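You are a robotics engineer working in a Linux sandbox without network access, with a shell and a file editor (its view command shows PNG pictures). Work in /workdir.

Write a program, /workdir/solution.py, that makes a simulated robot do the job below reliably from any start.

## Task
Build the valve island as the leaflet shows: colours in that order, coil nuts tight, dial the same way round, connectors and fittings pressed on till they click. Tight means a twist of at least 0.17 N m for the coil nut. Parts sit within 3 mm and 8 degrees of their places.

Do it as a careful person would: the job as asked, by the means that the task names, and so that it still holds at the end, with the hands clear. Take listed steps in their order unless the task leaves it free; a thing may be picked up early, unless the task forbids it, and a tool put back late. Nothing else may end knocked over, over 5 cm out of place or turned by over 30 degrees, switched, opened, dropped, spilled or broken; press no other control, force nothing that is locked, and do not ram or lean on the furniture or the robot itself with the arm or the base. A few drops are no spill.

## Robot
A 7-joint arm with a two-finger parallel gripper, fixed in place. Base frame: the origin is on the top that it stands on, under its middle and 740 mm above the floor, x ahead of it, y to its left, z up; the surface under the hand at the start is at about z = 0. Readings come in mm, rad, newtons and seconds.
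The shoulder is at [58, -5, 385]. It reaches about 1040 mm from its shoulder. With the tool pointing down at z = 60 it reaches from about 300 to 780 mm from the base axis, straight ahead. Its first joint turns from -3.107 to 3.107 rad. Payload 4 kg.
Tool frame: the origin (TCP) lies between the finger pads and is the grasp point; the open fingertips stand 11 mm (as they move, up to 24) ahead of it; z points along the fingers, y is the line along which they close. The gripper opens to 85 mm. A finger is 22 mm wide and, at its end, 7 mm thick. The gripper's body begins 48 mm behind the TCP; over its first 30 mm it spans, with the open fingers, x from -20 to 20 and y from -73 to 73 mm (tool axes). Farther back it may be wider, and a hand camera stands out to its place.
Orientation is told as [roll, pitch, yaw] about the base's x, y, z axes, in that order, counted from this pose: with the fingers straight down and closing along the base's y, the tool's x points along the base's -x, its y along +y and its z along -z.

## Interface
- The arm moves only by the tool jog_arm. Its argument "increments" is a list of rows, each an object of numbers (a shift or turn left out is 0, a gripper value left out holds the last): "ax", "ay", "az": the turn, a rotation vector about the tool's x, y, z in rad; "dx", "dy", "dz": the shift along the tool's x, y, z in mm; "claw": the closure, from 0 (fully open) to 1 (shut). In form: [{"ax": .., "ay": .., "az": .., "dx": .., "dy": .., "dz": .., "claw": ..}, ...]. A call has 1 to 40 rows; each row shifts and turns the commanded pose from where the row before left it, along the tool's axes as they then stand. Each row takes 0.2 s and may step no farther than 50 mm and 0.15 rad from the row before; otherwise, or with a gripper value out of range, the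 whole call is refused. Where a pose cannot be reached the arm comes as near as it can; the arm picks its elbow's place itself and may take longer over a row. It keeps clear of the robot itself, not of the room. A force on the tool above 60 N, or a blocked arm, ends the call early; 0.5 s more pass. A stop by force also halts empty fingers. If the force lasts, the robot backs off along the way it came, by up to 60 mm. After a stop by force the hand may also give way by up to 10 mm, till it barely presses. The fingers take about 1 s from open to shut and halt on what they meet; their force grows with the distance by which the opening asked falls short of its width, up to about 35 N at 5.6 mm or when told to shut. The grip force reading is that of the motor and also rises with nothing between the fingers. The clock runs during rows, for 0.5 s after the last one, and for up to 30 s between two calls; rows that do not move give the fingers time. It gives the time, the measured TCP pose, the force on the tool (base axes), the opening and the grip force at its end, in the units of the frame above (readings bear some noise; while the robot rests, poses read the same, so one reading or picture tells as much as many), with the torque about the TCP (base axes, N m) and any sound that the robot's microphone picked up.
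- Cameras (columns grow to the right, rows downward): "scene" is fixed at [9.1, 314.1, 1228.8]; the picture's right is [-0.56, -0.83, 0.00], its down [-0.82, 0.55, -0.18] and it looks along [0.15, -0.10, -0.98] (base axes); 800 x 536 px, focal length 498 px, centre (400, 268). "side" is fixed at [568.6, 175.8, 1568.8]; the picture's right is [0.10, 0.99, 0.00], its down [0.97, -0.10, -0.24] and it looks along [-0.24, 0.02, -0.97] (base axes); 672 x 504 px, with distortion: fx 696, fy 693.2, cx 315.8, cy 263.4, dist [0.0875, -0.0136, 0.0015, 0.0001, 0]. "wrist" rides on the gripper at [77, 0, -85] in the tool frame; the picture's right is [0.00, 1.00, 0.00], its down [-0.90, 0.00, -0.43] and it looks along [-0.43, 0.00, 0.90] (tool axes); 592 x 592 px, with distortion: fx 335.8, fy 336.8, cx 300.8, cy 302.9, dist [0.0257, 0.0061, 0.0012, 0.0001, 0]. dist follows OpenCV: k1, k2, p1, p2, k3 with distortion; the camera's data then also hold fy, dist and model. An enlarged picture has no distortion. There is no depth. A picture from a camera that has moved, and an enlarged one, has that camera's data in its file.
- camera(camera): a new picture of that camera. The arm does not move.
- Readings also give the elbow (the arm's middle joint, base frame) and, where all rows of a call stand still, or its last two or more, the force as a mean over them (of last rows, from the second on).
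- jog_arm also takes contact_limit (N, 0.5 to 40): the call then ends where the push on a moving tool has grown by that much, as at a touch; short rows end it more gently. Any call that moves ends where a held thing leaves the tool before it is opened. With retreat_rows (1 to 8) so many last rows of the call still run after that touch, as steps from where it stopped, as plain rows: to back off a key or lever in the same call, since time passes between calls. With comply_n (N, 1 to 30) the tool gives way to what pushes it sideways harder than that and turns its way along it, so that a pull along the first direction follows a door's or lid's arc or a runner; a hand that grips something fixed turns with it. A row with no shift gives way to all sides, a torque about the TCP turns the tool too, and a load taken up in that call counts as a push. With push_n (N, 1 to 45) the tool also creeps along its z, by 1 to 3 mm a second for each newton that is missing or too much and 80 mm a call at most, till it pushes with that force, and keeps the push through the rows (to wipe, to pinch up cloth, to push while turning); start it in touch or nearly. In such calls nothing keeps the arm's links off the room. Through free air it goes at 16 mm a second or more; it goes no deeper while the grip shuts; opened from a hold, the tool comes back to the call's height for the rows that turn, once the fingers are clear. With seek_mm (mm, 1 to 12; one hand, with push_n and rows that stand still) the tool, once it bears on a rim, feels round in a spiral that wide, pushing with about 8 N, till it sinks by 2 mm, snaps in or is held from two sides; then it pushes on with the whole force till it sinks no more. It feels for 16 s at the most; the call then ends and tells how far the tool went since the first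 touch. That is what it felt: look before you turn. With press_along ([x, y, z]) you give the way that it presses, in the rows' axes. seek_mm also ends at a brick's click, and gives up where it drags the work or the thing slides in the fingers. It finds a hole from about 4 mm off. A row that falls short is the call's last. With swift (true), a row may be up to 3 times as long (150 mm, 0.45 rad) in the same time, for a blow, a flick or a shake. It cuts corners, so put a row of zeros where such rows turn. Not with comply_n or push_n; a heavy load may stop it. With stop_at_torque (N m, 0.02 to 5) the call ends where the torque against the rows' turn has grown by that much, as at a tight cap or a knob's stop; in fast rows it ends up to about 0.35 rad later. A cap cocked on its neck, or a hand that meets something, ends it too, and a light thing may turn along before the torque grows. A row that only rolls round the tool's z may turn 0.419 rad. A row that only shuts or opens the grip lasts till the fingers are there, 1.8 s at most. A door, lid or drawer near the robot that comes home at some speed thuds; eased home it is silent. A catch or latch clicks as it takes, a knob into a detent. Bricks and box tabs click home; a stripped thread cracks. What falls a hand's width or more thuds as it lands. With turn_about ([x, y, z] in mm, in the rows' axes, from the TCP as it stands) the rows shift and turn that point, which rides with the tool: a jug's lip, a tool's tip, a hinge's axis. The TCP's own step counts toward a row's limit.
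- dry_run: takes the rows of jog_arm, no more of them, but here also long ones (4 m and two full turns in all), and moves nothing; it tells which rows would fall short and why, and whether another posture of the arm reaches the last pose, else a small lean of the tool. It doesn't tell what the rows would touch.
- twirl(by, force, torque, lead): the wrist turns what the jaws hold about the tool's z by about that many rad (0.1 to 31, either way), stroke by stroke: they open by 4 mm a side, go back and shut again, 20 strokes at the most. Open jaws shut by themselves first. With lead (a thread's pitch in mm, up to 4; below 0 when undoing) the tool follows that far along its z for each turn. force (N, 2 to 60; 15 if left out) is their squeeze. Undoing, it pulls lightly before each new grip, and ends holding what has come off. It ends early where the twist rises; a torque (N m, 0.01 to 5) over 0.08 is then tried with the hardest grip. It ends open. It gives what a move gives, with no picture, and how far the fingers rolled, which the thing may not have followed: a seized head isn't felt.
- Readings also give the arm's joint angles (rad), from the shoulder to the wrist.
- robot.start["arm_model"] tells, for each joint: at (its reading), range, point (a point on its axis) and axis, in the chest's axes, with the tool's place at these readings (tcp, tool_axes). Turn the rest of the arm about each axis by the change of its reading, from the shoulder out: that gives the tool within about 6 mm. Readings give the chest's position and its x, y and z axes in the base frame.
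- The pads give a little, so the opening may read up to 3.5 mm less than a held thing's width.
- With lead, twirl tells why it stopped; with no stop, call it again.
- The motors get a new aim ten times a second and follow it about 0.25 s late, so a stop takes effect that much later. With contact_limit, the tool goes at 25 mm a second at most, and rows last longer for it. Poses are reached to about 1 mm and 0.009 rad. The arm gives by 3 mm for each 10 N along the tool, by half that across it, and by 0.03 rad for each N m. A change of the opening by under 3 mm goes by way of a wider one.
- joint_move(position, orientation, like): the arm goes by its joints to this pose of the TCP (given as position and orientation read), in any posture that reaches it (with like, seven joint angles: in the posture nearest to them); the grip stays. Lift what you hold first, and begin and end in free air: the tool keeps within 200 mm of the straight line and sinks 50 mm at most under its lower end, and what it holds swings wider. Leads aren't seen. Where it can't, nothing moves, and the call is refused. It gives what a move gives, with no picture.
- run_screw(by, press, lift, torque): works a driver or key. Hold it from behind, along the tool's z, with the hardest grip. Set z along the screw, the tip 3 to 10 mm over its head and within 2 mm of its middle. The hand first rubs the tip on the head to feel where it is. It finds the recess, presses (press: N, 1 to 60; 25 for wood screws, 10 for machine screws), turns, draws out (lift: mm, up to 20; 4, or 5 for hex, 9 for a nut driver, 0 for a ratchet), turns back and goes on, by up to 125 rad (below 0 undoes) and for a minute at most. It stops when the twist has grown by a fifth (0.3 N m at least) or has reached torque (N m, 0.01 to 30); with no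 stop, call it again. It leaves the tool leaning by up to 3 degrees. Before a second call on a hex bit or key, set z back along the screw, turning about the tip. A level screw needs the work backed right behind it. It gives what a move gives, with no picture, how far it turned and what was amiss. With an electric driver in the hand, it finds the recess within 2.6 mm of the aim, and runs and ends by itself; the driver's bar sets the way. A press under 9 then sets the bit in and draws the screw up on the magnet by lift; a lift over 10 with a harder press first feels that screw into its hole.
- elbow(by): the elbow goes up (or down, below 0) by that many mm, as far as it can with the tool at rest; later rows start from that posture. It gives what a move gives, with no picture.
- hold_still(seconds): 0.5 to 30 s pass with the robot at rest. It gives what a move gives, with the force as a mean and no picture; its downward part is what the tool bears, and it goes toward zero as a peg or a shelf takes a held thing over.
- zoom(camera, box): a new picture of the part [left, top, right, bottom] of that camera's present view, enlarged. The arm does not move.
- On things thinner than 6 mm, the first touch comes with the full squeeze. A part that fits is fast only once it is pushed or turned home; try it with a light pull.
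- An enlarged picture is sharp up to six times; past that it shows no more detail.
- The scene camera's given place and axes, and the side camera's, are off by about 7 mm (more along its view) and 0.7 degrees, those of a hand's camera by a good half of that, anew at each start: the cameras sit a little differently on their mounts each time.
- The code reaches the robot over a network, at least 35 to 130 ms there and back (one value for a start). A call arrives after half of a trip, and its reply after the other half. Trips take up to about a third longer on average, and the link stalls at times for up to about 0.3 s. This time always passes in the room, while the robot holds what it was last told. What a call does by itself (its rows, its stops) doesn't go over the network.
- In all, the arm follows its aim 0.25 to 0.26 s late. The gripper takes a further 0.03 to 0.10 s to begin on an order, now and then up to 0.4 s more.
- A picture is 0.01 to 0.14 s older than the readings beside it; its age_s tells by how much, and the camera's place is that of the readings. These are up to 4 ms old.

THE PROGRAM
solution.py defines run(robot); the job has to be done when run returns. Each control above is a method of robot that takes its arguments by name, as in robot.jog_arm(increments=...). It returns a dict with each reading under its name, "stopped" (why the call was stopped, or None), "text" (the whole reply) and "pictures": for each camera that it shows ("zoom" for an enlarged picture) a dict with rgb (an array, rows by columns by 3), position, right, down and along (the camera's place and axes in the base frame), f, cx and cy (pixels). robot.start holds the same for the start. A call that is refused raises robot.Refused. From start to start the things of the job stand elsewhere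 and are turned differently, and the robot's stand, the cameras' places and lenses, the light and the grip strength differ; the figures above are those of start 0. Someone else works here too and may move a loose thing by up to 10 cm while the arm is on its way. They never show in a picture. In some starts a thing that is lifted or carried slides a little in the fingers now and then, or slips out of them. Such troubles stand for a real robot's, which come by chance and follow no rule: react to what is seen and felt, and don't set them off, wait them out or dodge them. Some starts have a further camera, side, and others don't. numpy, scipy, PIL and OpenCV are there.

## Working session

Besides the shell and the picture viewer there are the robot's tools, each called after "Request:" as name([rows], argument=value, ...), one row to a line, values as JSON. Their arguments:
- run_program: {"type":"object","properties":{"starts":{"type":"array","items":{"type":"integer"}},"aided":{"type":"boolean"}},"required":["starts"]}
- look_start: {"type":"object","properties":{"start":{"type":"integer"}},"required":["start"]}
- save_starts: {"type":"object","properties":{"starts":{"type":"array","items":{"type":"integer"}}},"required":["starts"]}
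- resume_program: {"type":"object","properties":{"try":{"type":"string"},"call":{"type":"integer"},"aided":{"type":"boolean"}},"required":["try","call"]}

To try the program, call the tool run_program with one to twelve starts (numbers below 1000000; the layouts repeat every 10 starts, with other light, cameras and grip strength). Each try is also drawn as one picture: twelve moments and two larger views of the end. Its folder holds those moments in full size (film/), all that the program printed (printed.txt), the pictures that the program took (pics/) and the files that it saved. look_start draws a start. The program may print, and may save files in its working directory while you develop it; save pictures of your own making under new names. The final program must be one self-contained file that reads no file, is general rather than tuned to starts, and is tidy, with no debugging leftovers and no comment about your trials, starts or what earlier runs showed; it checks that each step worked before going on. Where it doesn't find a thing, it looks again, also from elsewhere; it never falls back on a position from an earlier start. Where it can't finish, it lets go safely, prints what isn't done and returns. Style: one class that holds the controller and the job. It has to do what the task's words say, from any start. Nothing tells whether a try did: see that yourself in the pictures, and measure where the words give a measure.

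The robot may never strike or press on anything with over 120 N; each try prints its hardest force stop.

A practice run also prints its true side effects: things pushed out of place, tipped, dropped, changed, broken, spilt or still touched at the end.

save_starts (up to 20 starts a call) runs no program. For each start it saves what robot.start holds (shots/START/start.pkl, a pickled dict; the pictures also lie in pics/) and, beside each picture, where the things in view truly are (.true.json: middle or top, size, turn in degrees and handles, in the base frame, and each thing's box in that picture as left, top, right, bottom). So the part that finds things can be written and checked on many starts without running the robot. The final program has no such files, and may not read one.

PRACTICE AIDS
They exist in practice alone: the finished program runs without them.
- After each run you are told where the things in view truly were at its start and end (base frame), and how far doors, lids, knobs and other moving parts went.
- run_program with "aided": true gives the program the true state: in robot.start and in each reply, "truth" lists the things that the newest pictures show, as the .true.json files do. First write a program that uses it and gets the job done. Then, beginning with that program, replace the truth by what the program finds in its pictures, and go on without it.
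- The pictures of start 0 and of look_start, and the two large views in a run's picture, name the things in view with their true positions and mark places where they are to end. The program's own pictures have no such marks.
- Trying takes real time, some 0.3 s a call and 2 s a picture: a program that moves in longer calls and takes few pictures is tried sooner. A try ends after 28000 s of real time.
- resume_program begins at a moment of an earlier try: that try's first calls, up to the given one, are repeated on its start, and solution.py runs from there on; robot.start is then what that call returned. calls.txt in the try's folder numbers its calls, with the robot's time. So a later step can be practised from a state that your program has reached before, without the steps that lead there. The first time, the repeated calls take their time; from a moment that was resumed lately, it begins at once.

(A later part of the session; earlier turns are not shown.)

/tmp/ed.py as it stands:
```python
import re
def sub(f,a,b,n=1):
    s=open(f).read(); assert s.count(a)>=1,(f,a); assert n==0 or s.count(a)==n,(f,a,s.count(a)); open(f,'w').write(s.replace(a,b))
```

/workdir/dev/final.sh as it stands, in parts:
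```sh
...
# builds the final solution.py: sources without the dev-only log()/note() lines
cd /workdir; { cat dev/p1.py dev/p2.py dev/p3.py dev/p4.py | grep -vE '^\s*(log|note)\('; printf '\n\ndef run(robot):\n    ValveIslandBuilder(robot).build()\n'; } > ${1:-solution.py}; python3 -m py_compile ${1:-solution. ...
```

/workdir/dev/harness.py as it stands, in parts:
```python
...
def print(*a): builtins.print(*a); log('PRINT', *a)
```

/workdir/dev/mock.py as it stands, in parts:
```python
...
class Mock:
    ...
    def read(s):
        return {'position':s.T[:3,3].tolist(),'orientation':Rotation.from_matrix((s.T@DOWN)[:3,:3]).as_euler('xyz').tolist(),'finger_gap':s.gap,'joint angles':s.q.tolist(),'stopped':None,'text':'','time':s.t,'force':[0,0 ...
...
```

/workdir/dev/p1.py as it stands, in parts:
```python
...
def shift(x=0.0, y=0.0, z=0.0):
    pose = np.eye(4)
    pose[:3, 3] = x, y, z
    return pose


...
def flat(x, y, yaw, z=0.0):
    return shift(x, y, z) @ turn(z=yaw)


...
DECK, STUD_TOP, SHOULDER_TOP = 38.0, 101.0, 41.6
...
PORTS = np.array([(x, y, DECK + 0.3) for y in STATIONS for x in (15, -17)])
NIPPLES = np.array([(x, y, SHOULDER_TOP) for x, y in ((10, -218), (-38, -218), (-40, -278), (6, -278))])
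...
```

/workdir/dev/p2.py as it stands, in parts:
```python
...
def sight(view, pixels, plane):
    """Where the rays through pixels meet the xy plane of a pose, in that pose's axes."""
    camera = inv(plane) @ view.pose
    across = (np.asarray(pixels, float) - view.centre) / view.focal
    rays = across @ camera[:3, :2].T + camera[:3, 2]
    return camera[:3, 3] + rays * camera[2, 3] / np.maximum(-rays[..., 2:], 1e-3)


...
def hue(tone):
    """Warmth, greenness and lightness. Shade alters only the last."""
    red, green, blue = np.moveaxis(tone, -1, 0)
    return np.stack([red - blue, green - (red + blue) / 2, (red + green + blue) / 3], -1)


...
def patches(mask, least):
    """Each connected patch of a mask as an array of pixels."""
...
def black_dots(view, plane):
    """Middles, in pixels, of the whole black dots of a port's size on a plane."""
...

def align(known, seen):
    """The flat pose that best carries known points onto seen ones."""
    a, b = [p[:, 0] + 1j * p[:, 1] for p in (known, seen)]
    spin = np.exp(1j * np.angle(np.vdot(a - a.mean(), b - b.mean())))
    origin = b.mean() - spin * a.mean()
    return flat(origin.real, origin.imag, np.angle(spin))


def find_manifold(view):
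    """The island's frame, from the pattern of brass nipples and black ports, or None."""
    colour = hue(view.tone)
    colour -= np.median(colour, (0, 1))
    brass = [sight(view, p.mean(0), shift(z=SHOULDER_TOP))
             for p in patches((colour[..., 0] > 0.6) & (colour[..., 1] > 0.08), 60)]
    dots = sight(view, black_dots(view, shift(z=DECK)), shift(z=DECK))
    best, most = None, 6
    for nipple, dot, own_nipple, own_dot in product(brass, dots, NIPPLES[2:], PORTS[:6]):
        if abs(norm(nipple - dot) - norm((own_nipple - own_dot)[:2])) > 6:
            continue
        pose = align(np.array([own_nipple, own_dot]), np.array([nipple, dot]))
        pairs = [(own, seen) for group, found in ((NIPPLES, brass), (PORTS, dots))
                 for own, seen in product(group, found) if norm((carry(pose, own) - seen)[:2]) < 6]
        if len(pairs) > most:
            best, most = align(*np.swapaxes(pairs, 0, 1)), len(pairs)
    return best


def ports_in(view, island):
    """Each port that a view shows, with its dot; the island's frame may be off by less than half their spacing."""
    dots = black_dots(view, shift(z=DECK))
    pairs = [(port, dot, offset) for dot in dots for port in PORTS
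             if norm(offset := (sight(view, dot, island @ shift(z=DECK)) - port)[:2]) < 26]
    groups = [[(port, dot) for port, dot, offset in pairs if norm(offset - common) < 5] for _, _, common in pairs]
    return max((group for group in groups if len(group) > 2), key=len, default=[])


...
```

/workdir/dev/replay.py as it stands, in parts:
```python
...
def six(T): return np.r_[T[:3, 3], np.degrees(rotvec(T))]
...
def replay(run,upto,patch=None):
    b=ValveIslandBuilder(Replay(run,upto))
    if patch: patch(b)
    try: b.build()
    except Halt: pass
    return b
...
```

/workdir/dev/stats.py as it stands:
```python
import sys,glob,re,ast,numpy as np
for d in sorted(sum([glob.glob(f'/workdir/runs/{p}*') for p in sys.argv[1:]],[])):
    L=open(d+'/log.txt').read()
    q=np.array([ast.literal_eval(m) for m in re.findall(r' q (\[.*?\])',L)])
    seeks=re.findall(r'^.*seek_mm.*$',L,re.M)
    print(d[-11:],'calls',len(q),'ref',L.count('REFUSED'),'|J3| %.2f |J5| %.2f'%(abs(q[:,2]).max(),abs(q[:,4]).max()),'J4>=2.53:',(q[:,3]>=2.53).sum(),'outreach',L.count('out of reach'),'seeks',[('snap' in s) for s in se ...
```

Request:
run_program(starts=[72,73,74,75,76,77,78,79,80,81,82,83])

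```text
start 72: the program ran to its end; ended at 2790 s after 1389 calls; force stops 0; side effects: none; picture: runs/035_start72/film.png
truly, at the start (base frame, mm): valve body middle [136.0, 571.0, 12.0], turned -140.0 degrees; solenoid coil middle [377.0, 400.0, 15.0], turned -92.0 degrees; valve body middle [375.0, 488.0, 12.0], turned 57.0 degrees; solenoid coil middle [179.0, 403.0, 15.0], turned 6.0 degrees; valve body middle [208.0, 649.0, 12.0], turned -83.0 degrees; solenoid coil middle [559.0, 639.0, 15.0], turned 104.0 degrees; valve body middle [529.0, 447.0, 12.0], turned -50.0 degrees; solenoid coil middle [386.0, 197.0, 15.0], turned 72.0 degrees; coil nut middle [250.0, -146.0, 7.0], turned -127.0 degrees; coil connector middle [363.0, -226.0, 13.0], turned 16.0 degrees; coil nut middle [456.0, -272.0, 7.0], turned -129.0 degrees; coil connector middle [546.0, -243.0, 13.0], turned -93.0 degrees; coil nut middle [250.0, -208.0, 7.0], turned -76.0 degrees; coil connector middle [378.0, 108.0, 13.0], turned -3.0 degrees; coil connector middle [145.0, -33.0, 13.0], turned -30.0 degrees; bronze silencer middle [408.0, 17.0, 17.0], turned 118.0 degrees
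truly, at the end (base frame, mm): valve body middle [287.0, 310.0, 50.0], turned -90.0 degrees; solenoid coil middle [287.0, 256.0, 77.0], turned -90.0 degrees; valve body middle [288.0, 256.0, 50.0], turned -90.0 degrees; solenoid coil middle [288.0, 202.0, 77.0], turned -90.0 degrees; valve body middle [287.0, 202.0, 50.0], turned -90.0 degrees; solenoid coil middle [287.0, 148.0, 77.0], turned -90.0 degrees; valve body middle [287.0, 148.0, 50.0], turned -90.0 degrees; solenoid coil middle [287.0, 310.0, 77.0], turned -90.0 degrees; coil nut middle [302.0, 310.0, 99.0], turned -150.0 degrees; coil connector middle [265.0, 202.0, 89.0], turned -90.0 degrees; coil nut middle [302.0, 148.0, 99.0], turned -120.0 degrees; coil connector middle [265.0, 148.0, 89.0], turned -90.0 degrees; coil nut middle [302.0, 256.0, 99.0], turned -48.0 degrees; coil connector middle [265.0, 256.0, 89.0], turned -90.0 degrees; coil nut middle [302.0, 202.0, 99.0], turned -80.0 degrees; coil connector middle [265.0, 310.0, 90.0], turned -90.0 degrees
blue body: it is no longer where it was seen
blue body: it slipped out of the fingers
coil: it slipped out of the fingers
coil: it slipped out of the fingers
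nut: it slipped out of the fingers
nut: it slipped out of the fingers
nut: it slipped out of the fingers
silencer: it lies badly in the fingers
silencer: it slipped out of the fingers
The valve island is built.

start 73: the program ran to its end; ended at 156 s after 74 calls; force stops 0; side effects: none; picture: runs/035_start73/film.png
truly, at the start (base frame, mm): valve body middle [199.0, 392.0, 12.0], turned 133.0 degrees; solenoid coil middle [247.0, 291.0, 15.0], turned -74.0 degrees; valve body middle [386.0, 63.0, 12.0], turned -42.0 degrees; solenoid coil middle [192.0, 71.0, 15.0], turned -175.0 degrees; valve body middle [133.0, 248.0, 12.0], turned 173.0 degrees; solenoid coil middle [406.0, -101.0, 15.0], turned 147.0 degrees; valve body middle [342.0, 190.0, 12.0], turned 43.0 degrees; solenoid coil middle [458.0, 361.0, 15.0], turned 20.0 degrees; coil nut middle [421.0, -223.0, 7.0], turned -54.0 degrees; coil connector middle [395.0, -313.0, 13.0], turned 6.0 degrees; coil nut middle [163.0, -497.0, 7.0], turned 102.0 degrees; coil connector middle [384.0, -559.0, 13.0], turned 138.0 degrees; coil nut middle [160.0, -290.0, 7.0], turned -49.0 degrees; coil connector middle [333.0, -383.0, 13.0], turned -111.0 degrees; coil nut middle [470.0, -392.0, 7.0], turned 23.0 degrees; coil connector middle [323.0, -638.0, 13.0], turned 3.0 degrees
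truly, at the end (base frame, mm): valve body middle [199.0, 392.0, 12.0], turned 133.0 degrees; solenoid coil middle [247.0, 291.0, 15.0], turned -74.0 degrees; valve body middle [386.0, 63.0, 12.0], turned -42.0 degrees; solenoid coil middle [192.0, 71.0, 15.0], turned -175.0 degrees; valve body middle [133.0, 248.0, 12.0], turned 173.0 degrees; solenoid coil middle [406.0, -101.0, 15.0], turned 147.0 degrees; valve body middle [342.0, 190.0, 12.0], turned 43.0 degrees; solenoid coil middle [458.0, 361.0, 15.0], turned 20.0 degrees; coil nut middle [421.0, -223.0, 7.0], turned -54.0 degrees; coil connector middle [395.0, -313.0, 13.0], turned 6.0 degrees; coil nut middle [163.0, -497.0, 7.0], turned 102.0 degrees; coil connector middle [384.0, -559.0, 13.0], turned 138.0 degrees; coil nut middle [160.0, -290.0, 7.0], turned -49.0 degrees; coil connector middle [333.0, -383.0, 13.0], turned -111.0 degrees; coil nut middle [470.0, -392.0, 7.0], turned 23.0 degrees; coil connector middle [323.0, -638.0, 13.0], turned 3.0 degrees
Stopped: the manifold's ports are not where they should be. Not mounted: all parts.

start 74: the program ran to its end; ended at 2245 s after 1111 calls; force stops 0; side effects: none; picture: runs/035_start74/film.png
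truly, at the start (base frame, mm): valve body middle [241.0, 381.0, 12.0], turned 27.0 degrees; solenoid coil middle [158.0, 293.0, 15.0], turned 79.0 degrees; valve body middle [410.0, 257.0, 12.0], turned -167.0 degrees; solenoid coil middle [145.0, 473.0, 15.0], turned 73.0 degrees; valve body middle [281.0, 530.0, 12.0], turned 16.0 degrees; solenoid coil middle [396.0, 421.0, 15.0], turned -159.0 degrees; valve body middle [505.0, 519.0, 12.0], turned -171.0 degrees; solenoid coil middle [335.0, 334.0, 15.0], turned 125.0 degrees; coil nut middle [390.0, -33.0, 7.0], turned 97.0 degrees; coil connector middle [573.0, -219.0, 13.0], turned -54.0 degrees; coil nut middle [383.0, -116.0, 7.0], turned 163.0 degrees; coil connector middle [388.0, 42.0, 13.0], turned 74.0 degrees; coil nut middle [173.0, -309.0, 7.0], turned -89.0 degrees; coil connector middle [558.0, -371.0, 13.0], turned 129.0 degrees; coil nut middle [262.0, -377.0, 7.0], turned 36.0 degrees; coil connector middle [381.0, -193.0, 13.0], turned -61.0 degrees
truly, at the end (base frame, mm): valve body middle [288.0, 210.0, 50.0], turned -90.0 degrees; solenoid coil middle [287.0, 210.0, 77.0], turned -90.0 degrees; valve body middle [287.0, 156.0, 50.0], turned -90.0 degrees; solenoid coil middle [287.0, 48.0, 77.0], turned -90.0 degrees; valve body middle [287.0, 102.0, 50.0], turned -90.0 degrees; solenoid coil middle [287.0, 102.0, 77.0], turned -90.0 degrees; valve body middle [287.0, 48.0, 50.0], turned -90.0 degrees; solenoid coil middle [288.0, 156.0, 77.0], turned -90.0 degrees; coil nut middle [302.0, 210.0, 99.0], turned 79.0 degrees; coil connector middle [265.0, 48.0, 90.0], turned -90.0 degrees; coil nut middle [302.0, 156.0, 99.0], turned 160.0 degrees; coil connector middle [265.0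, 210.0, 89.0], turned -90.0 degrees; coil nut middle [302.0, 102.0, 99.0], turned -62.0 degrees; coil connector middle [265.0, 102.0, 90.0], turned -90.0 degrees; coil nut middle [302.0, 48.0, 99.0], turned 78.0 degrees; coil connector middle [266.0, 156.0, 89.0], turned -90.0 degrees
yellow body: it slipped out of the fingers
coil: it slipped out of the fingers
nut: it slipped out of the fingers
nut: it slipped out of the fingers
The valve island is built.

start 75: the program ran to its end; ended at 2002 s after 1056 calls; force stops 0; side effects: none; picture: runs/035_start75/film.png
truly, at the start (base frame, mm): valve body middle [111.0, 525.0, 12.0], turned -78.0 degrees; solenoid coil middle [246.0, 516.0, 15.0], turned 9.0 degrees; valve body middle [373.0, 409.0, 12.0], turned -42.0 degrees; solenoid coil middle [482.0, 501.0, 15.0], turned -155.0 degrees; valve body middle [443.0, 257.0, 12.0], turned 31.0 degrees; solenoid coil middle [370.0, 75.0, 15.0], turned -175.0 degrees; valve body middle [14.0, 363.0, 12.0], turned -31.0 degrees; solenoid coil middle [247.0, 383.0, 15.0], turned 119.0 degrees; coil nut middle [325.0, -459.0, 7.0], turned -172.0 degrees; coil connector middle [254.0, -219.0, 13.0], turned -6.0 degrees; coil nut middle [209.0, -127.0, 7.0], turned 149.0 degrees; coil connector middle [503.0, -484.0, 13.0], turned -65.0 degrees; coil nut middle [388.0, -392.0, 7.0], turned 132.0 degrees; coil connector middle [159.0, -431.0, 13.0], turned 176.0 degrees; coil nut middle [307.0, -235.0, 7.0], turned -35.0 degrees; coil connector middle [363.0, -256.0, 13.0], turned -24.0 degrees
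truly, at the end (base frame, mm): valve body middle [287.0, 160.0, 50.0], turned -90.0 degrees; solenoid coil middle [287.0, 52.0, 77.0], turned -90.0 degrees; valve body middle [287.0, 106.0, 50.0], turned -90.0 degrees; solenoid coil middle [287.0, -2.0, 77.0], turned -90.0 degrees; valve body middle [288.0, 52.0, 50.0], turned -90.0 degrees; solenoid coil middle [287.0, 160.0, 77.0], turned -90.0 degrees; valve body middle [288.0, -2.0, 50.0], turned -90.0 degrees; solenoid coil middle [287.0, 106.0, 77.0], turned -90.0 degrees; coil nut middle [302.0, 52.0, 99.0], turned -132.0 degrees; coil connector middle [266.0, 160.0, 90.0], turned -90.0 degrees; coil nut middle [302.0, 106.0, 99.0], turned 129.0 degrees; coil connector middle [265.0, -2.0, 89.0], turned -90.0 degrees; coil nut middle [302.0, -2.0, 99.0], turned 127.0 degrees; coil connector middle [265.0, 52.0, 90.0], turned -90.0 degrees; coil nut middle [302.0, 160.0, 99.0], turned -9.0 degrees; coil connector middle [265.0, 106.0, 90.0], turned -90.0 degrees
blue body: it is no longer where it was seen
The valve island is built.

start 76: the program ran to its end; ended at 2056 s after 1022 calls; force stops 0; side effects: none; picture: runs/035_start76/film.png
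truly, at the start (base frame, mm): valve body middle [155.0, 518.0, 12.0], turned 129.0 degrees; solenoid coil middle [406.0, -20.0, 15.0], turned 84.0 degrees; valve body middle [407.0, 92.0, 12.0], turned 61.0 degrees; solenoid coil middle [91.0, 242.0, 15.0], turned -50.0 degrees; valve body middle [308.0, 442.0, 12.0], turned 64.0 degrees; solenoid coil middle [198.0, 370.0, 15.0], turned 116.0 degrees; valve body middle [609.0, 272.0, 12.0], turned 83.0 degrees; solenoid coil middle [321.0, 235.0, 15.0], turned 156.0 degrees; coil nut middle [363.0, -359.0, 7.0], turned 140.0 degrees; coil connector middle [415.0, -358.0, 13.0], turned 48.0 degrees; coil nut middle [153.0, -183.0, 7.0], turned 18.0 degrees; coil connector middle [514.0, -408.0, 13.0], turned -101.0 degrees; coil nut middle [273.0, -453.0, 7.0], turned 111.0 degrees; coil connector middle [111.0, -326.0, 13.0], turned -68.0 degrees; coil nut middle [120.0, -390.0, 7.0], turned 85.0 degrees; coil connector middle [409.0, -482.0, 13.0], turned -124.0 degrees
truly, at the end (base frame, mm): valve body middle [287.0, 110.0, 50.0], turned -90.0 degrees; solenoid coil middle [287.0, 110.0, 77.0], turned -90.0 degrees; valve body middle [287.0, 56.0, 50.0], turned -90.0 degrees; solenoid coil middle [287.0, 2.0, 77.0], turned -90.0 degrees; valve body middle [287.0, 2.0, 50.0], turned -90.0 degrees; solenoid coil middle [287.0, -52.0, 77.0], turned -90.0 degrees; valve body middle [287.0, -52.0, 50.0], turned -90.0 degrees; solenoid coil middle [287.0, 56.0, 77.0], turned -90.0 degrees; coil nut middle [302.0, 56.0, 99.0], turned 165.0 degrees; coil connector middle [266.0, 110.0, 89.0], turned -90.0 degrees; coil nut middle [302.0, 110.0, 99.0], turned -3.0 degrees; coil connector middle [265.0, 2.0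, 89.0], turned -89.0 degrees; coil nut middle [302.0, 2.0, 99.0], turned 149.0 degrees; coil connector middle [265.0, 56.0, 90.0], turned -90.0 degrees; coil nut middle [302.0, -52.0, 99.0], turned 141.0 degrees; coil connector middle [265.0, -53.0, 89.0], turned -90.0 degrees
The valve island is built.

start 77: the program ran to its end; ended at 2077 s after 1039 calls; force stops 0; side effects: none; picture: runs/035_start77/film.png
truly, at the start (base frame, mm): valve body middle [162.0, 608.0, 12.0], turned -40.0 degrees; solenoid coil middle [185.0, 409.0, 15.0], turned 160.0 degrees; valve body middle [159.0, 249.0, 12.0], turned 24.0 degrees; solenoid coil middle [290.0, 680.0, 15.0], turned -114.0 degrees; valve body middle [403.0, 611.0, 12.0], turned -95.0 degrees; solenoid coil middle [455.0, 536.0, 15.0], turned 6.0 degrees; valve body middle [322.0, 496.0, 12.0], turned -61.0 degrees; solenoid coil middle [428.0, 345.0, 15.0], turned 174.0 degrees; coil nut middle [258.0, -221.0, 7.0], turned -125.0 degrees; coil connector middle [416.0, 270.0, 13.0], turned -79.0 degrees; coil nut middle [278.0, -103.0, 7.0], turned -59.0 degrees; coil connector middle [505.0, -252.0, 13.0], turned -35.0 degrees; coil nut middle [567.0, -105.0, 7.0], turned 120.0 degrees; coil connector middle [286.0, -166.0, 13.0], turned -115.0 degrees; coil nut middle [347.0, -225.0, 7.0], turned 31.0 degrees; coil connector middle [456.0, -134.0, 13.0], turned -157.0 degrees
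truly, at the end (base frame, mm): valve body middle [287.0, 310.0, 50.0], turned -90.0 degrees; solenoid coil middle [287.0, 256.0, 77.0], turned -90.0 degrees; valve body middle [287.0, 256.0, 50.0], turned -90.0 degrees; solenoid coil middle [287.0, 148.0, 77.0], turned -91.0 degrees; valve body middle [287.0, 202.0, 50.0], turned -90.0 degrees; solenoid coil middle [287.0, 202.0, 77.0], turned -90.0 degrees; valve body middle [287.0, 147.0, 50.0], turned -90.0 degrees; solenoid coil middle [288.0, 310.0, 77.0], turned -90.0 degrees; coil nut middle [302.0, 202.0, 99.0], turned -96.0 degrees; coil connector middle [266.0, 310.0, 90.0], turned -90.0 degrees; coil nut middle [302.0, 310.0, 99.0], turned -74.0 degrees; coil connector middle [265.0, 148.0, 89.0], turned -90.0 degrees; coil nut middle [302.0, 256.0, 99.0], turned -136.0 degrees; coil connector middle [265.0, 256.0, 89.0], turned -90.0 degrees; coil nut middle [302.0, 148.0, 99.0], turned 57.0 degrees; coil connector middle [265.0, 202.0, 89.0], turned -90.0 degrees
The valve island is built.

start 78: the program ran to its end; ended at 3254 s after 1603 calls; force stops 0; side effects: none; picture: runs/035_start78/film.png
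truly, at the start (base frame, mm): valve body middle [533.0, 447.0, 12.0], turned -149.0 degrees; solenoid coil middle [428.0, 115.0, 15.0], turned -41.0 degrees; valve body middle [441.0, 368.0, 12.0], turned 60.0 degrees; solenoid coil middle [184.0, 300.0, 15.0], turned 131.0 degrees; valve body middle [157.0, 395.0, 12.0], turned -52.0 degrees; solenoid coil middle [331.0, 503.0, 15.0], turned -7.0 degrees; valve body middle [299.0, 399.0, 12.0], turned 153.0 degrees; solenoid coil middle [361.0, 651.0, 15.0], turned -120.0 degrees; coil nut middle [122.0, -268.0, 7.0], turned 59.0 degrees; coil connector middle [373.0, -252.0, 13.0], turned -126.0 degrees; coil nut middle [397.0, -162.0, 7.0], turned -177.0 degrees; coil connector middle [393.0, -90.0, 13.0], turned 155.0 degrees; coil nut middle [452.0, -377.0, 7.0], turned -173.0 degrees; coil connector middle [293.0, -254.0, 13.0], turned -143.0 degrees; coil nut middle [466.0, -292.0, 7.0], turned -116.0 degrees; coil connector middle [43.0, -171.0, 13.0], turned 125.0 degrees
truly, at the end (base frame, mm): valve body middle [287.0, 210.0, 50.0], turned -90.0 degrees; solenoid coil middle [287.0, 210.0, 77.0], turned -90.0 degrees; valve body middle [288.0, 156.0, 50.0], turned -90.0 degrees; solenoid coil middle [288.0, 156.0, 77.0], turned -90.0 degrees; valve body middle [288.0, 102.0, 50.0], turned -90.0 degrees; solenoid coil middle [287.0, 102.0, 77.0], turned -90.0 degrees; valve body middle [287.0, 48.0, 50.0], turned -90.0 degrees; solenoid coil middle [287.0, 48.0, 77.0], turned -90.0 degrees; coil nut middle [302.0, 156.0, 99.0], turned 119.0 degrees; coil connector middle [265.0, 210.0, 90.0], turned -90.0 degrees; coil nut middle [302.0, 210.0, 99.0], turned -161.0 degrees; coil connector middle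 [265.0, 48.0, 89.0], turned -90.0 degrees; coil nut middle [302.0, 48.0, 99.0], turned -150.0 degrees; coil connector middle [266.0, 156.0, 90.0], turned -90.0 degrees; coil nut middle [302.0, 102.0, 99.0], turned -100.0 degrees; coil connector middle [265.0, 102.0, 90.0], turned -90.0 degrees
coil: it slipped out of the fingers
connector: it slipped out of the fingers
connector: it is not to be found
connector: it is not to be found
connector: it slipped out of the fingers
The valve island is built.

start 79: the program ran to its end; ended at 2004 s after 1049 calls; force stops 0; side effects: none; picture: runs/035_start79/film.png
truly, at the start (base frame, mm): valve body middle [346.0, 618.0, 12.0], turned 134.0 degrees; solenoid coil middle [462.0, 420.0, 15.0], turned -31.0 degrees; valve body middle [191.0, 603.0, 12.0], turned -13.0 degrees; solenoid coil middle [142.0, 379.0, 15.0], turned 120.0 degrees; valve body middle [262.0, 424.0, 12.0], turned 8.0 degrees; solenoid coil middle [320.0, 429.0, 15.0], turned -5.0 degrees; valve body middle [542.0, 514.0, 12.0], turned 60.0 degrees; solenoid coil middle [314.0, 527.0, 15.0], turned -29.0 degrees; coil nut middle [63.0, -276.0, 7.0], turned 16.0 degrees; coil connector middle [179.0, 148.0, 13.0], turned -128.0 degrees; coil nut middle [402.0, 211.0, 7.0], turned 124.0 degrees; coil connector middle [141.0, -70.0, 13.0], turned 22.0 degrees; coil nut middle [424.0, -118.0, 7.0], turned -134.0 degrees; coil connector middle [310.0, -277.0, 13.0], turned -102.0 degrees; coil nut middle [321.0, -87.0, 7.0], turned -91.0 degrees; coil connector middle [383.0, 9.0, 13.0], turned -9.0 degrees
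truly, at the end (base frame, mm): valve body middle [288.0, 310.0, 50.0], turned -90.0 degrees; solenoid coil middle [287.0, 202.0, 77.0], turned -90.0 degrees; valve body middle [287.0, 256.0, 50.0], turned -90.0 degrees; solenoid coil middle [287.0, 310.0, 77.0], turned -90.0 degrees; valve body middle [288.0, 202.0, 50.0], turned -90.0 degrees; solenoid coil middle [287.0, 256.0, 77.0], turned -90.0 degrees; valve body middle [288.0, 148.0, 50.0], turned -90.0 degrees; solenoid coil middle [287.0, 148.0, 77.0], turned -90.0 degrees; coil nut middle [302.0, 148.0, 99.0], turned 87.0 degrees; coil connector middle [265.0, 310.0, 89.0], turned -90.0 degrees; coil nut middle [302.0, 310.0, 99.0], turned 82.0 degrees; coil connector middle [265.0, 256.0, 90.0], turned -90.0 degrees; coil nut middle [302.0, 202.0, 99.0], turned -137.0 degrees; coil connector middle [265.0, 202.0, 89.0], turned -90.0 degrees; coil nut middle [302.0, 256.0, 99.0], turned -95.0 degrees; coil connector middle [265.0, 148.0, 90.0], turned -91.0 degrees
connector: it is no longer where it was seen
The valve island is built.

start 80: the program ran to its end; ended at 2127 s after 1080 calls; force stops 0; side effects: none; picture: runs/035_start80/film.png
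truly, at the start (base frame, mm): valve body middle [174.0, 583.0, 12.0], turned 109.0 degrees; solenoid coil middle [76.0, 306.0, 15.0], turned -141.0 degrees; valve body middle [519.0, 460.0, 12.0], turned -158.0 degrees; solenoid coil middle [365.0, 431.0, 15.0], turned -114.0 degrees; valve body middle [306.0, 654.0, 12.0], turned 171.0 degrees; solenoid coil middle [218.0, 440.0, 15.0], turned -40.0 degrees; valve body middle [373.0, 524.0, 12.0], turned -28.0 degrees; solenoid coil middle [424.0, 684.0, 15.0], turned 15.0 degrees; coil nut middle [379.0, -239.0, 7.0], turned 104.0 degrees; coil connector middle [178.0, 146.0, 13.0], turned -12.0 degrees; coil nut middle [489.0, -114.0, 7.0], turned -155.0 degrees; coil connector middle [68.0, -192.0, 13.0], turned 30.0 degrees; coil nut middle [222.0, -257.0, 7.0], turned 163.0 degrees; coil connector middle [407.0, -49.0, 13.0], turned -68.0 degrees; coil nut middle [322.0, -290.0, 7.0], turned 68.0 degrees; coil connector middle [157.0, -175.0, 13.0], turned 78.0 degrees
truly, at the end (base frame, mm): valve body middle [287.0, 310.0, 50.0], turned -90.0 degrees; solenoid coil middle [287.0, 310.0, 77.0], turned -90.0 degrees; valve body middle [287.0, 256.0, 50.0], turned -90.0 degrees; solenoid coil middle [287.0, 256.0, 77.0], turned -90.0 degrees; valve body middle [287.0, 202.0, 50.0], turned -90.0 degrees; solenoid coil middle [287.0, 202.0, 77.0], turned -90.0 degrees; valve body middle [287.0, 148.0, 50.0], turned -90.0 degrees; solenoid coil middle [287.0, 148.0, 77.0], turned -90.0 degrees; coil nut middle [302.0, 202.0, 99.0], turned 118.0 degrees; coil connector middle [265.0, 310.0, 89.0], turned -90.0 degrees; coil nut middle [302.0, 310.0, 99.0], turned -164.0 degrees; coil connector middle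 [265.0, 149.0, 90.0], turned -90.0 degrees; coil nut middle [302.0, 256.0, 99.0], turned -152.0 degrees; coil connector middle [265.0, 256.0, 89.0], turned -90.0 degrees; coil nut middle [302.0, 148.0, 99.0], turned 95.0 degrees; coil connector middle [265.0, 202.0, 90.0], turned -90.0 degrees
nut: it is no longer where it was seen
The valve island is built.

start 81: the program ran to its end; ended at 1915 s after 994 calls; force stops 0; side effects: none; picture: runs/035_start81/film.png
truly, at the start (base frame, mm): valve body middle [373.0, 597.0, 12.0], turned 51.0 degrees; solenoid coil middle [477.0, 467.0, 15.0], turned 96.0 degrees; valve body middle [271.0, 647.0, 12.0], turned -174.0 degrees; solenoid coil middle [250.0, 409.0, 15.0], turned -45.0 degrees; valve body middle [133.0, 429.0, 12.0], turned -152.0 degrees; solenoid coil middle [317.0, 323.0, 15.0], turned 85.0 degrees; valve body middle [413.0, 178.0, 12.0], turned 111.0 degrees; solenoid coil middle [369.0, 438.0, 15.0], turned 76.0 degrees; coil nut middle [168.0, -311.0, 7.0], turned -113.0 degrees; coil connector middle [463.0, -438.0, 13.0], turned -63.0 degrees; coil nut middle [447.0, -222.0, 7.0], turned 135.0 degrees; coil connector middle [448.0, 3.0, 13.0], turned -91.0 degrees; coil nut middle [260.0, -196.0, 7.0], turned 133.0 degrees; coil connector middle [385.0, -266.0, 13.0], turned 114.0 degrees; coil nut middle [376.0, -324.0, 7.0], turned -31.0 degrees; coil connector middle [147.0, -501.0, 13.0], turned -95.0 degrees
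truly, at the end (base frame, mm): valve body middle [288.0, 210.0, 50.0], turned -90.0 degrees; solenoid coil middle [287.0, 48.0, 77.0], turned -90.0 degrees; valve body middle [288.0, 156.0, 50.0], turned -90.0 degrees; solenoid coil middle [287.0, 156.0, 77.0], turned -90.0 degrees; valve body middle [287.0, 102.0, 50.0], turned -90.0 degrees; solenoid coil middle [288.0, 210.0, 77.0], turned -90.0 degrees; valve body middle [287.0, 48.0, 50.0], turned -90.0 degrees; solenoid coil middle [288.0, 102.0, 77.0], turned -90.0 degrees; coil nut middle [302.0, 156.0, 99.0], turned -57.0 degrees; coil connector middle [266.0, 102.0, 89.0], turned -90.0 degrees; coil nut middle [302.0, 102.0, 99.0], turned 146.0 degrees; coil connector middle [266.0, 210.0, 89.0], turned -90.0 degrees; coil nut middle [302.0, 210.0, 99.0], turned 159.0 degrees; coil connector middle [265.0, 156.0, 90.0], turned -90.0 degrees; coil nut middle [302.0, 48.0, 99.0], turned -5.0 degrees; coil connector middle [265.0, 48.0, 90.0], turned -90.0 degrees
blue body: it is no longer where it was seen
The valve island is built.

start 82: the program ran to its end; ended at 2134 s after 1064 calls; force stops 0; side effects: none; picture: runs/035_start82/film.png
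truly, at the start (base frame, mm): valve body middle [136.0, 571.0, 12.0], turned -140.0 degrees; solenoid coil middle [377.0, 400.0, 15.0], turned -92.0 degrees; valve body middle [375.0, 488.0, 12.0], turned 57.0 degrees; solenoid coil middle [179.0, 403.0, 15.0], turned 6.0 degrees; valve body middle [208.0, 649.0, 12.0], turned -83.0 degrees; solenoid coil middle [559.0, 639.0, 15.0], turned 104.0 degrees; valve body middle [529.0, 447.0, 12.0], turned -50.0 degrees; solenoid coil middle [386.0, 197.0, 15.0], turned 72.0 degrees; coil nut middle [250.0, -146.0, 7.0], turned -127.0 degrees; coil connector middle [363.0, -226.0, 13.0], turned 16.0 degrees; coil nut middle [456.0, -272.0, 7.0], turned -129.0 degrees; coil connector middle [546.0, -243.0, 13.0], turned -93.0 degrees; coil nut middle [250.0, -208.0, 7.0], turned -76.0 degrees; coil connector middle [378.0, 108.0, 13.0], turned -3.0 degrees; coil nut middle [115.0, -276.0, 7.0], turned -43.0 degrees; coil connector middle [145.0, -33.0, 13.0], turned -30.0 degrees
truly, at the end (base frame, mm): valve body middle [288.0, 310.0, 50.0], turned -90.0 degrees; solenoid coil middle [287.0, 255.0, 77.0], turned -90.0 degrees; valve body middle [288.0, 256.0, 50.0], turned -90.0 degrees; solenoid coil middle [287.0, 202.0, 77.0], turned -90.0 degrees; valve body middle [287.0, 202.0, 50.0], turned -90.0 degrees; solenoid coil middle [287.0, 148.0, 77.0], turned -90.0 degrees; valve body middle [287.0, 148.0, 50.0], turned -90.0 degrees; solenoid coil middle [287.0, 310.0, 77.0], turned -90.0 degrees; coil nut middle [302.0, 310.0, 99.0], turned -147.0 degrees; coil connector middle [265.0, 202.0, 89.0], turned -90.0 degrees; coil nut middle [302.0, 148.0, 99.0], turned -121.0 degrees; coil connector middle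 [265.0, 148.0, 90.0], turned -90.0 degrees; coil nut middle [302.0, 256.0, 99.0], turned -52.0 degrees; coil connector middle [265.0, 256.0, 89.0], turned -90.0 degrees; coil nut middle [302.0, 202.0, 99.0], turned 10.0 degrees; coil connector middle [265.0, 310.0, 90.0], turned -90.0 degrees
yellow body: it is no longer where it was seen
The valve island is built.

start 83: the program ran to its end; ended at 2304 s after 1181 calls; force stops 0; side effects: none; picture: runs/035_start83/film.png
truly, at the start (base frame, mm): valve body middle [199.0, 392.0, 12.0], turned 133.0 degrees; solenoid coil middle [247.0, 291.0, 15.0], turned -74.0 degrees; valve body middle [386.0, 63.0, 12.0], turned -42.0 degrees; solenoid coil middle [192.0, 71.0, 15.0], turned -175.0 degrees; valve body middle [133.0, 248.0, 12.0], turned 173.0 degrees; solenoid coil middle [406.0, -101.0, 15.0], turned 147.0 degrees; valve body middle [342.0, 190.0, 12.0], turned 43.0 degrees; solenoid coil middle [458.0, 361.0, 15.0], turned 20.0 degrees; coil nut middle [421.0, -223.0, 7.0], turned -54.0 degrees; coil connector middle [395.0, -313.0, 13.0], turned 6.0 degrees; coil nut middle [163.0, -497.0, 7.0], turned 102.0 degrees; coil connector middle [384.0, -559.0, 13.0], turned 138.0 degrees; coil nut middle [160.0, -290.0, 7.0], turned -49.0 degrees; coil connector middle [333.0, -383.0, 13.0], turned -111.0 degrees; coil nut middle [470.0, -392.0, 7.0], turned 23.0 degrees; coil connector middle [323.0, -638.0, 13.0], turned 3.0 degrees
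truly, at the end (base frame, mm): valve body middle [287.0, 10.0, 50.0], turned -90.0 degrees; solenoid coil middle [287.0, -44.0, 77.0], turned -90.0 degrees; valve body middle [287.0, -44.0, 50.0], turned -90.0 degrees; solenoid coil middle [287.0, -98.0, 77.0], turned -90.0 degrees; valve body middle [287.0, -98.0, 50.0], turned -90.0 degrees; solenoid coil middle [287.0, 10.0, 77.0], turned -90.0 degrees; valve body middle [287.0, -152.0, 50.0], turned -90.0 degrees; solenoid coil middle [287.0, -152.0, 77.0], turned -90.0 degrees; coil nut middle [302.0, 10.0, 99.0], turned -32.0 degrees; coil connector middle [265.0, 10.0, 90.0], turned -90.0 degrees; coil nut middle [302.0, -152.0, 99.0], turned 163.0 degrees; coil connector middle [265.0, -152.0, 89.0], turned -90.0 degrees; coil nut middle [302.0, -44.0, 99.0], turned 11.0 degrees; coil connector middle [265.0, -44.0, 90.0], turned -90.0 degrees; coil nut middle [302.0, -98.0, 99.0], turned 84.0 degrees; coil connector middle [265.0, -98.0, 90.0], turned -90.0 degrees
blue body: it lies badly in the fingers
green body: it is no longer where it was seen
coil: it slipped out of the fingers
connector: it slipped out of the fingers
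The valve island is built.
```

```bash
cd /workdir; python3 dev/stats.py 035; grep -h calibrated runs/035*/log.txt runs/027*/log.txt; grep -v "^   " runs/035_start73/log.txt | head; ls runs/035_start73/pics | grep png | tr '\n' ' '
```

```text
035_start72 calls 1140 ref 0 |J3| 0.93 |J5| 1.33 J4>=2.53: 0 outreach 0 seeks [True, True] clicks 8 nuts 4 F60 0 prints 9
035_start73 calls 56 ref 0 |J3| 0.84 |J5| 0.77 J4>=2.53: 0 outreach 0 seeks [] clicks 0 nuts 0 F60 0 prints 0
035_start74 calls 927 ref 0 |J3| 0.99 |J5| 1.16 J4>=2.53: 0 outreach 0 seeks [] clicks 8 nuts 4 F60 0 prints 4
035_start75 calls 888 ref 0 |J3| 0.96 |J5| 1.40 J4>=2.53: 31 outreach 0 seeks [True, True] clicks 8 nuts 4 F60 0 prints 1
035_start76 calls 862 ref 0 |J3| 1.51 |J5| 0.74 J4>=2.53: 18 outreach 0 seeks [True] clicks 8 nuts 4 F60 0 prints 0
035_start77 calls 873 ref 0 |J3| 0.83 |J5| 0.66 J4>=2.53: 0 outreach 0 seeks [True, True, True] clicks 8 nuts 4 F60 0 prints 0
035_start78 calls 1263 ref 0 |J3| 0.97 |J5| 1.47 J4>=2.53: 0 outreach 0 seeks [True] clicks 8 nuts 4 F60 0 prints 5
035_start79 calls 884 ref 0 |J3| 0.97 |J5| 0.98 J4>=2.53: 0 outreach 0 seeks [] clicks 8 nuts 4 F60 0 prints 1
035_start80 calls 903 ref 0 |J3| 0.87 |J5| 0.66 J4>=2.53: 0 outreach 0 seeks [True, True, True] clicks 8 nuts 4 F60 0 prints 1
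035_start81 calls 837 ref 0 |J3| 0.91 |J5| 1.42 J4>=2.53: 0 outreach 0 seeks [] clicks 8 nuts 4 F60 0 prints 1
035_start82 calls 893 ref 0 |J3| 0.94 |J5| 1.44 J4>=2.53: 0 outreach 0 seeks [True, True] clicks 8 nuts 4 F60 0 prints 1
035_start83 calls 982 ref 0 |J3| 1.25 |J5| 1.65 J4>=2.53: 27 outreach 0 seeks [True] clicks 8 nuts 4 F60 0 prints 4
calibrated 54 [-1.6  3.2  1.5] [0.94 4.33 8.16] [302.12 310.01   0.     0.     0.    -0.09] 0.10729977699909643
calibrated 43 [-4.79 -1.75  7.84] [ 7.62 -9.28 -6.5 ] [301.95  63.86   0.     0.     0.     0.01] 0.08356344710222707
calibrated 43 [-4.64 -1.48  7.78] [  9.3  -10.2   -5.73] [302.05  64.06   0.     0.     0.    -0.02] 0.07803000813803074
calibrated 52 [-3.    4.38 -0.97] [-4.16 -1.94 -0.15] [302.04 209.9    0.     0.     0.     0.  ] 0.061841466312016785
calibrated 53 [ 1.58  0.16 -2.01] [-0.12 -4.33 -8.  ] [302.01 159.96   0.     0.     0.     0.02] 0.06197654206465408
calibrated 56 [-3.3  -0.04 -1.  ] [3.43 8.88 2.54] [301.93 109.95   0.     0.     0.     0.05] 0.04160640548651173
calibrated 53 [ 3.05  0.3  -0.09] [-6.82 -5.59 -2.86] [302.16 309.91   0.     0.     0.    -0.1 ] 0.05881930904592991
calibrated 55 [ 1.69 -0.8   0.07] [ 0.04 -5.76  1.4 ] [302.05 209.98   0.     0.     0.     0.  ] 0.08031314938143197
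calibrated 53 [1.81 0.03 1.84] [ 0.12 -7.27  5.1 ] [301.95 309.89   0.     0.     0.    -0.01] 0.08296595618759284
calibrated 52 [ 5.85 -3.68 -2.49] [ 0.43 -4.17 -3.18] [301.86 310.     0.     0.     0.     0.06] 0.08230681122847339
calibrated 53 [-0.63  0.49  0.26] [ 3.59 -4.08 -4.29] [301.97 209.98   0.     0.     0.     0.01] 0.060342389957313
calibrated 52 [ 1.78 -0.3  -1.1 ] [-1.99  2.95 -2.95] [302.27 310.03   0.     0.     0.    -0.08] 0.05771767969017283
calibrated 57 [ 0.2   0.25 -1.31] [-0.55  4.13 -6.22] [301.93  10.02   0.     0.     0.     0.  ] 0.054419160852042736
calibrated 50 [-5.87 -6.08 -0.11] [-3.05 -1.78 -2.48] [302.17 310.01   0.     0.     0.    -0.06] 0.07929937886216298
calibrated 53 [-1.09 -0.76  2.63] [-2.33 -1.02  4.31] [302.29 209.86   0.     0.     0.    -0.1 ] 0.08062343274097428
calibrated 53 [5.44 2.82 2.27] [-0.05 -1.66 -0.98] [301.97 310.1    0.     0.     0.     0.02] 0.17370914004691507
calibrated 55 [-0.73 -2.25  6.19] [ 5.21  0.83 -1.07] [301.9    9.9    0.     0.     0.     0.08] 0.07782952348086775
calibrated 54 [-2.93  2.79 -5.59] [-6.6   5.29 -0.5 ] [301.89 209.91   0.     0.     0.     0.08] 0.06902158942273262
calibrated 54 [0.69 1.32 1.02] [-3.82  4.01  5.16] [302.01 159.89   0.     0.     0.    -0.07] 0.04553262447299922
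calibrated 57 [ 1.36 -3.8  -4.46] [ 5.93  1.96 -1.61] [301.96 110.     0.     0.     0.    -0.04] 0.06390850227248812
calibrated 53 [3.27 3.23 6.58] [-6.96  0.22  1.32] [301.97 309.95   0.     0.     0.     0.04] 0.06566541843262996
calibrated 52 [-2.08  4.54  2.37] [-1.78 -3.23  0.07] [302.15 210.07   0.     0.     0.    -0.05] 0.0800969220699379
calibrated 52 [ 0.88 -3.05 -5.42] [ 1.91  2.01 -7.15] [302.06 309.81   0.     0.     0.     0.  ] 0.06326967958698226
calibrated 53 [ 0.04 -0.91  4.67] [ 1.45  0.5  -0.7 ] [301.97 310.01   0.     0.     0.    -0.01] 0.13721090538550929
calibrated 51 [ 0.64 -9.05 -2.3 ] [ 1.76 -6.93 -1.71] [302.18 210.     0.     0.     0.     0.03] 0.05514387264133269
calibrated 43 [-4.79 -1.75  7.84] [ 7.62 -9.28 -6.5 ] [301.95  63.86   0.     0.     0.     0.01] 0.08356344710222707
calibrated 43 [-4.64 -1.48  7.78] [  9.3  -10.2   -5.73] [302.05  64.06   0.     0.     0.    -0.02] 0.07803000813803074
PRINT Stopped: the manifold's ports are not where they should be. Not mounted: all parts.
real seconds 111 cpu 7
000_scene.png 000_side.png 000_wrist.png 005_wrist.png 009_wrist.png 013_zoom.png 018_zoom.png 021_zoom.png 028_zoom.png 034_zoom.png 042_zoom.png 046_zoom.png 049_zoom.png 055_zoom.png 060_zoom.png 063_zoom.png 069_zoom.png 076_zoom.png 084_zoom.png 087_zoom.png 091_zoom.png 
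```

```bash
cd /workdir; python3 - <<'E' 2>&1 | tail -20
exec(open('dev/replay.py').read())
_fm=find_manifold
def find_manifold(view):
    colour = hue(view.tone); colour -= np.median(colour, (0, 1))
    P=list(patches((colour[..., 0] > 0.6) & (colour[..., 1] > 0.08), 60))
    print('brass',[(sight(view, p.mean(0), shift(z=SHOULDER_TOP)).round()[:2].tolist(),len(p)) for p in P])
    print('dots',sight(view, black_dots(view, shift(z=DECK)), shift(z=DECK)).round()[:,:2].tolist())
    r=_fm(view); print(r is not None and six(r)); return r
b=replay('035_start73',8)
E
```

```text
brass [([350.0, 179.0], 1514), ([427.0, -213.0], 324), ([307.0, -228.0], 134), ([303.0, -291.0], 134), ([254.0, -293.0], 134)]
dots [[455.0, 363.0], [399.0, 66.0], [358.0, 168.0], [336.0, 191.0], [378.0, 42.0], [398.0, -125.0], [425.0, -222.0], [264.0, 285.0], [196.0, 367.0], [313.0, -2.0], [313.0, -58.0], [281.0, -2.0], [313.0, -114.0], [280.0, -58.0], [313.0, -170.0], [280.0, -114.0], [194.0, 46.0]]
[296.74  49.89   0.     0.     0.     0.68]
```

View /workdir/runs/035_start73/pics/005_wrist.png

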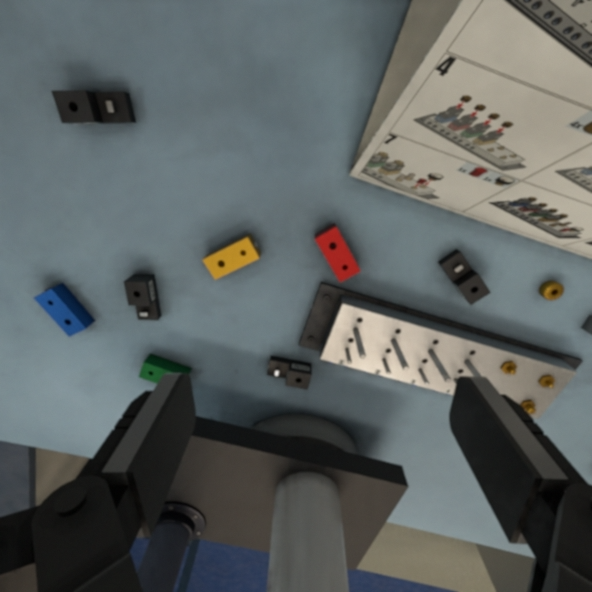

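```bash
cd /workdir; cat > /tmp/e.py <<'E'
import sys; sys.path.insert(0,'/tmp')
from ed import sub
f='dev/p2.py'
s=open(f).read()
a=s.index('def align(known, seen):'); b=s.index('def ports_in(')
s=s[:a]+'''def align(known, seen):
    """The flat pose that best carries known points onto seen ones, all given as complex numbers."""
    spin = np.exp(1j * np.angle(np.vdot(known - known.mean(), seen - seen.mean())))
    origin = seen.mean() - spin * known.mean()
    return flat(origin.real, origin.imag, np.angle(spin))


def find_manifold(view):
    """The island's frame, from the pattern of brass nipples and black ports, which may look a little large or small."""
    colour = hue(view.tone)
    colour -= np.median(colour, (0, 1))
    brass = np.reshape([p.mean(0) for p in patches((colour[..., 0] > 0.6) & (colour[..., 1] > 0.08), 60)], (-1, 2))
    brass, dots = sight(view, brass, shift(z=SHOULDER_TOP)), sight(view, black_dots(view, shift(z=DECK)), shift(z=DECK))
    brass, dots, nipples, ports = [points @ (1, 1j, 0) for points in (brass, dots, NIPPLES, PORTS)]
    best, most = None, 7
    for nipple, dot, own_nipple, own_dot in product(brass, dots, nipples, ports[:6]):
        stretch = (dot - nipple) / (own_dot - own_nipple)
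        if abs(abs(stretch) - 1) < 0.07:
            pairs = [(own, seen) for group, found in ((nipples, brass), (ports, dots)) for own in group for seen in found
                     if abs(nipple + stretch * (own - own_nipple) - seen) < 6]
            if len(pairs) > most:
                best, most = align(*np.transpose(pairs)), len(pairs)
    return best


'''+s[b:]
open(f,'w').write(s)
E
python3 /tmp/e.py; cat > dev/tisl.py <<'E'
exec(open('/workdir/dev/replay.py').read())
Y=[310,210,310,10,210,160,110,310,210,310]
_fm=find_manifold
for d in sorted(sum([glob.glob(f'/workdir/runs/{p}*') for p in sys.argv[1:]],[])):
    out=[]
    def find_manifold(view):
        r=_fm(view); out.append(None if r is None else (six(r)[[0,1,5]]-(302,Y[int(d.split('start')[1])%10],0)).round().tolist())
        if r is not None: raise Halt
        return r
    try: replay(os.path.basename(d),30)
    except Exception as e: out.append(repr(e)[:30])
    print(d[-2:],out,end='; ')
E
python3 dev/tisl.py 027 035 024 2>&1 | tr -d '\n' | sed 's/\.0//g'
```

```text
50 ["FileNotFoundError(2, 'No such "]; 51 [None, [-2, -4, -0]]; 52 ["FileNotFoundError(2, 'No such "]; 53 ["FileNotFoundError(2, 'No such "]; 54 ["FileNotFoundError(2, 'No such "]; 55 ["FileNotFoundError(2, 'No such "]; 56 ["FileNotFoundError(2, 'No such "]; 57 [[-0, 4, -0]]; 58 ["FileNotFoundError(2, 'No such "]; 59 ["FileNotFoundError(2, 'No such "]; 60 [[-2, -7, -0]]; 61 [[0, -1, 0]]; 62 [[2, 6, 0]]; 63 [[-5, -4, -0]]; 64 [[6, 2, 0]]; 65 [[3, 5, 0]]; 66 [[-7, 2, -0]]; 67 [[5, 7, 0]]; 68 [[7, -0, 0]]; 69 [[-2, -0, -0]]; 70 [[-2, 2, 0]]; 71 [[-10, -5, 0]]; 72 [[1, 3, 1]]; 73 [[-4, -17, -0]]; 74 [[8, -1, 0]]; 75 [[1, 1, -0]]; 76 [[-2, 2, 0]]; 77 [[5, 2, -0]]; 78 [[0, -0, 0]]; 79 [[-1, -1, 1]]; 80 [[-4, 3, -0]]; 81 [[0, -2, -0]]; 82 [[2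, 3, -0]]; 83 [[-0, 4, -0]]; 
```

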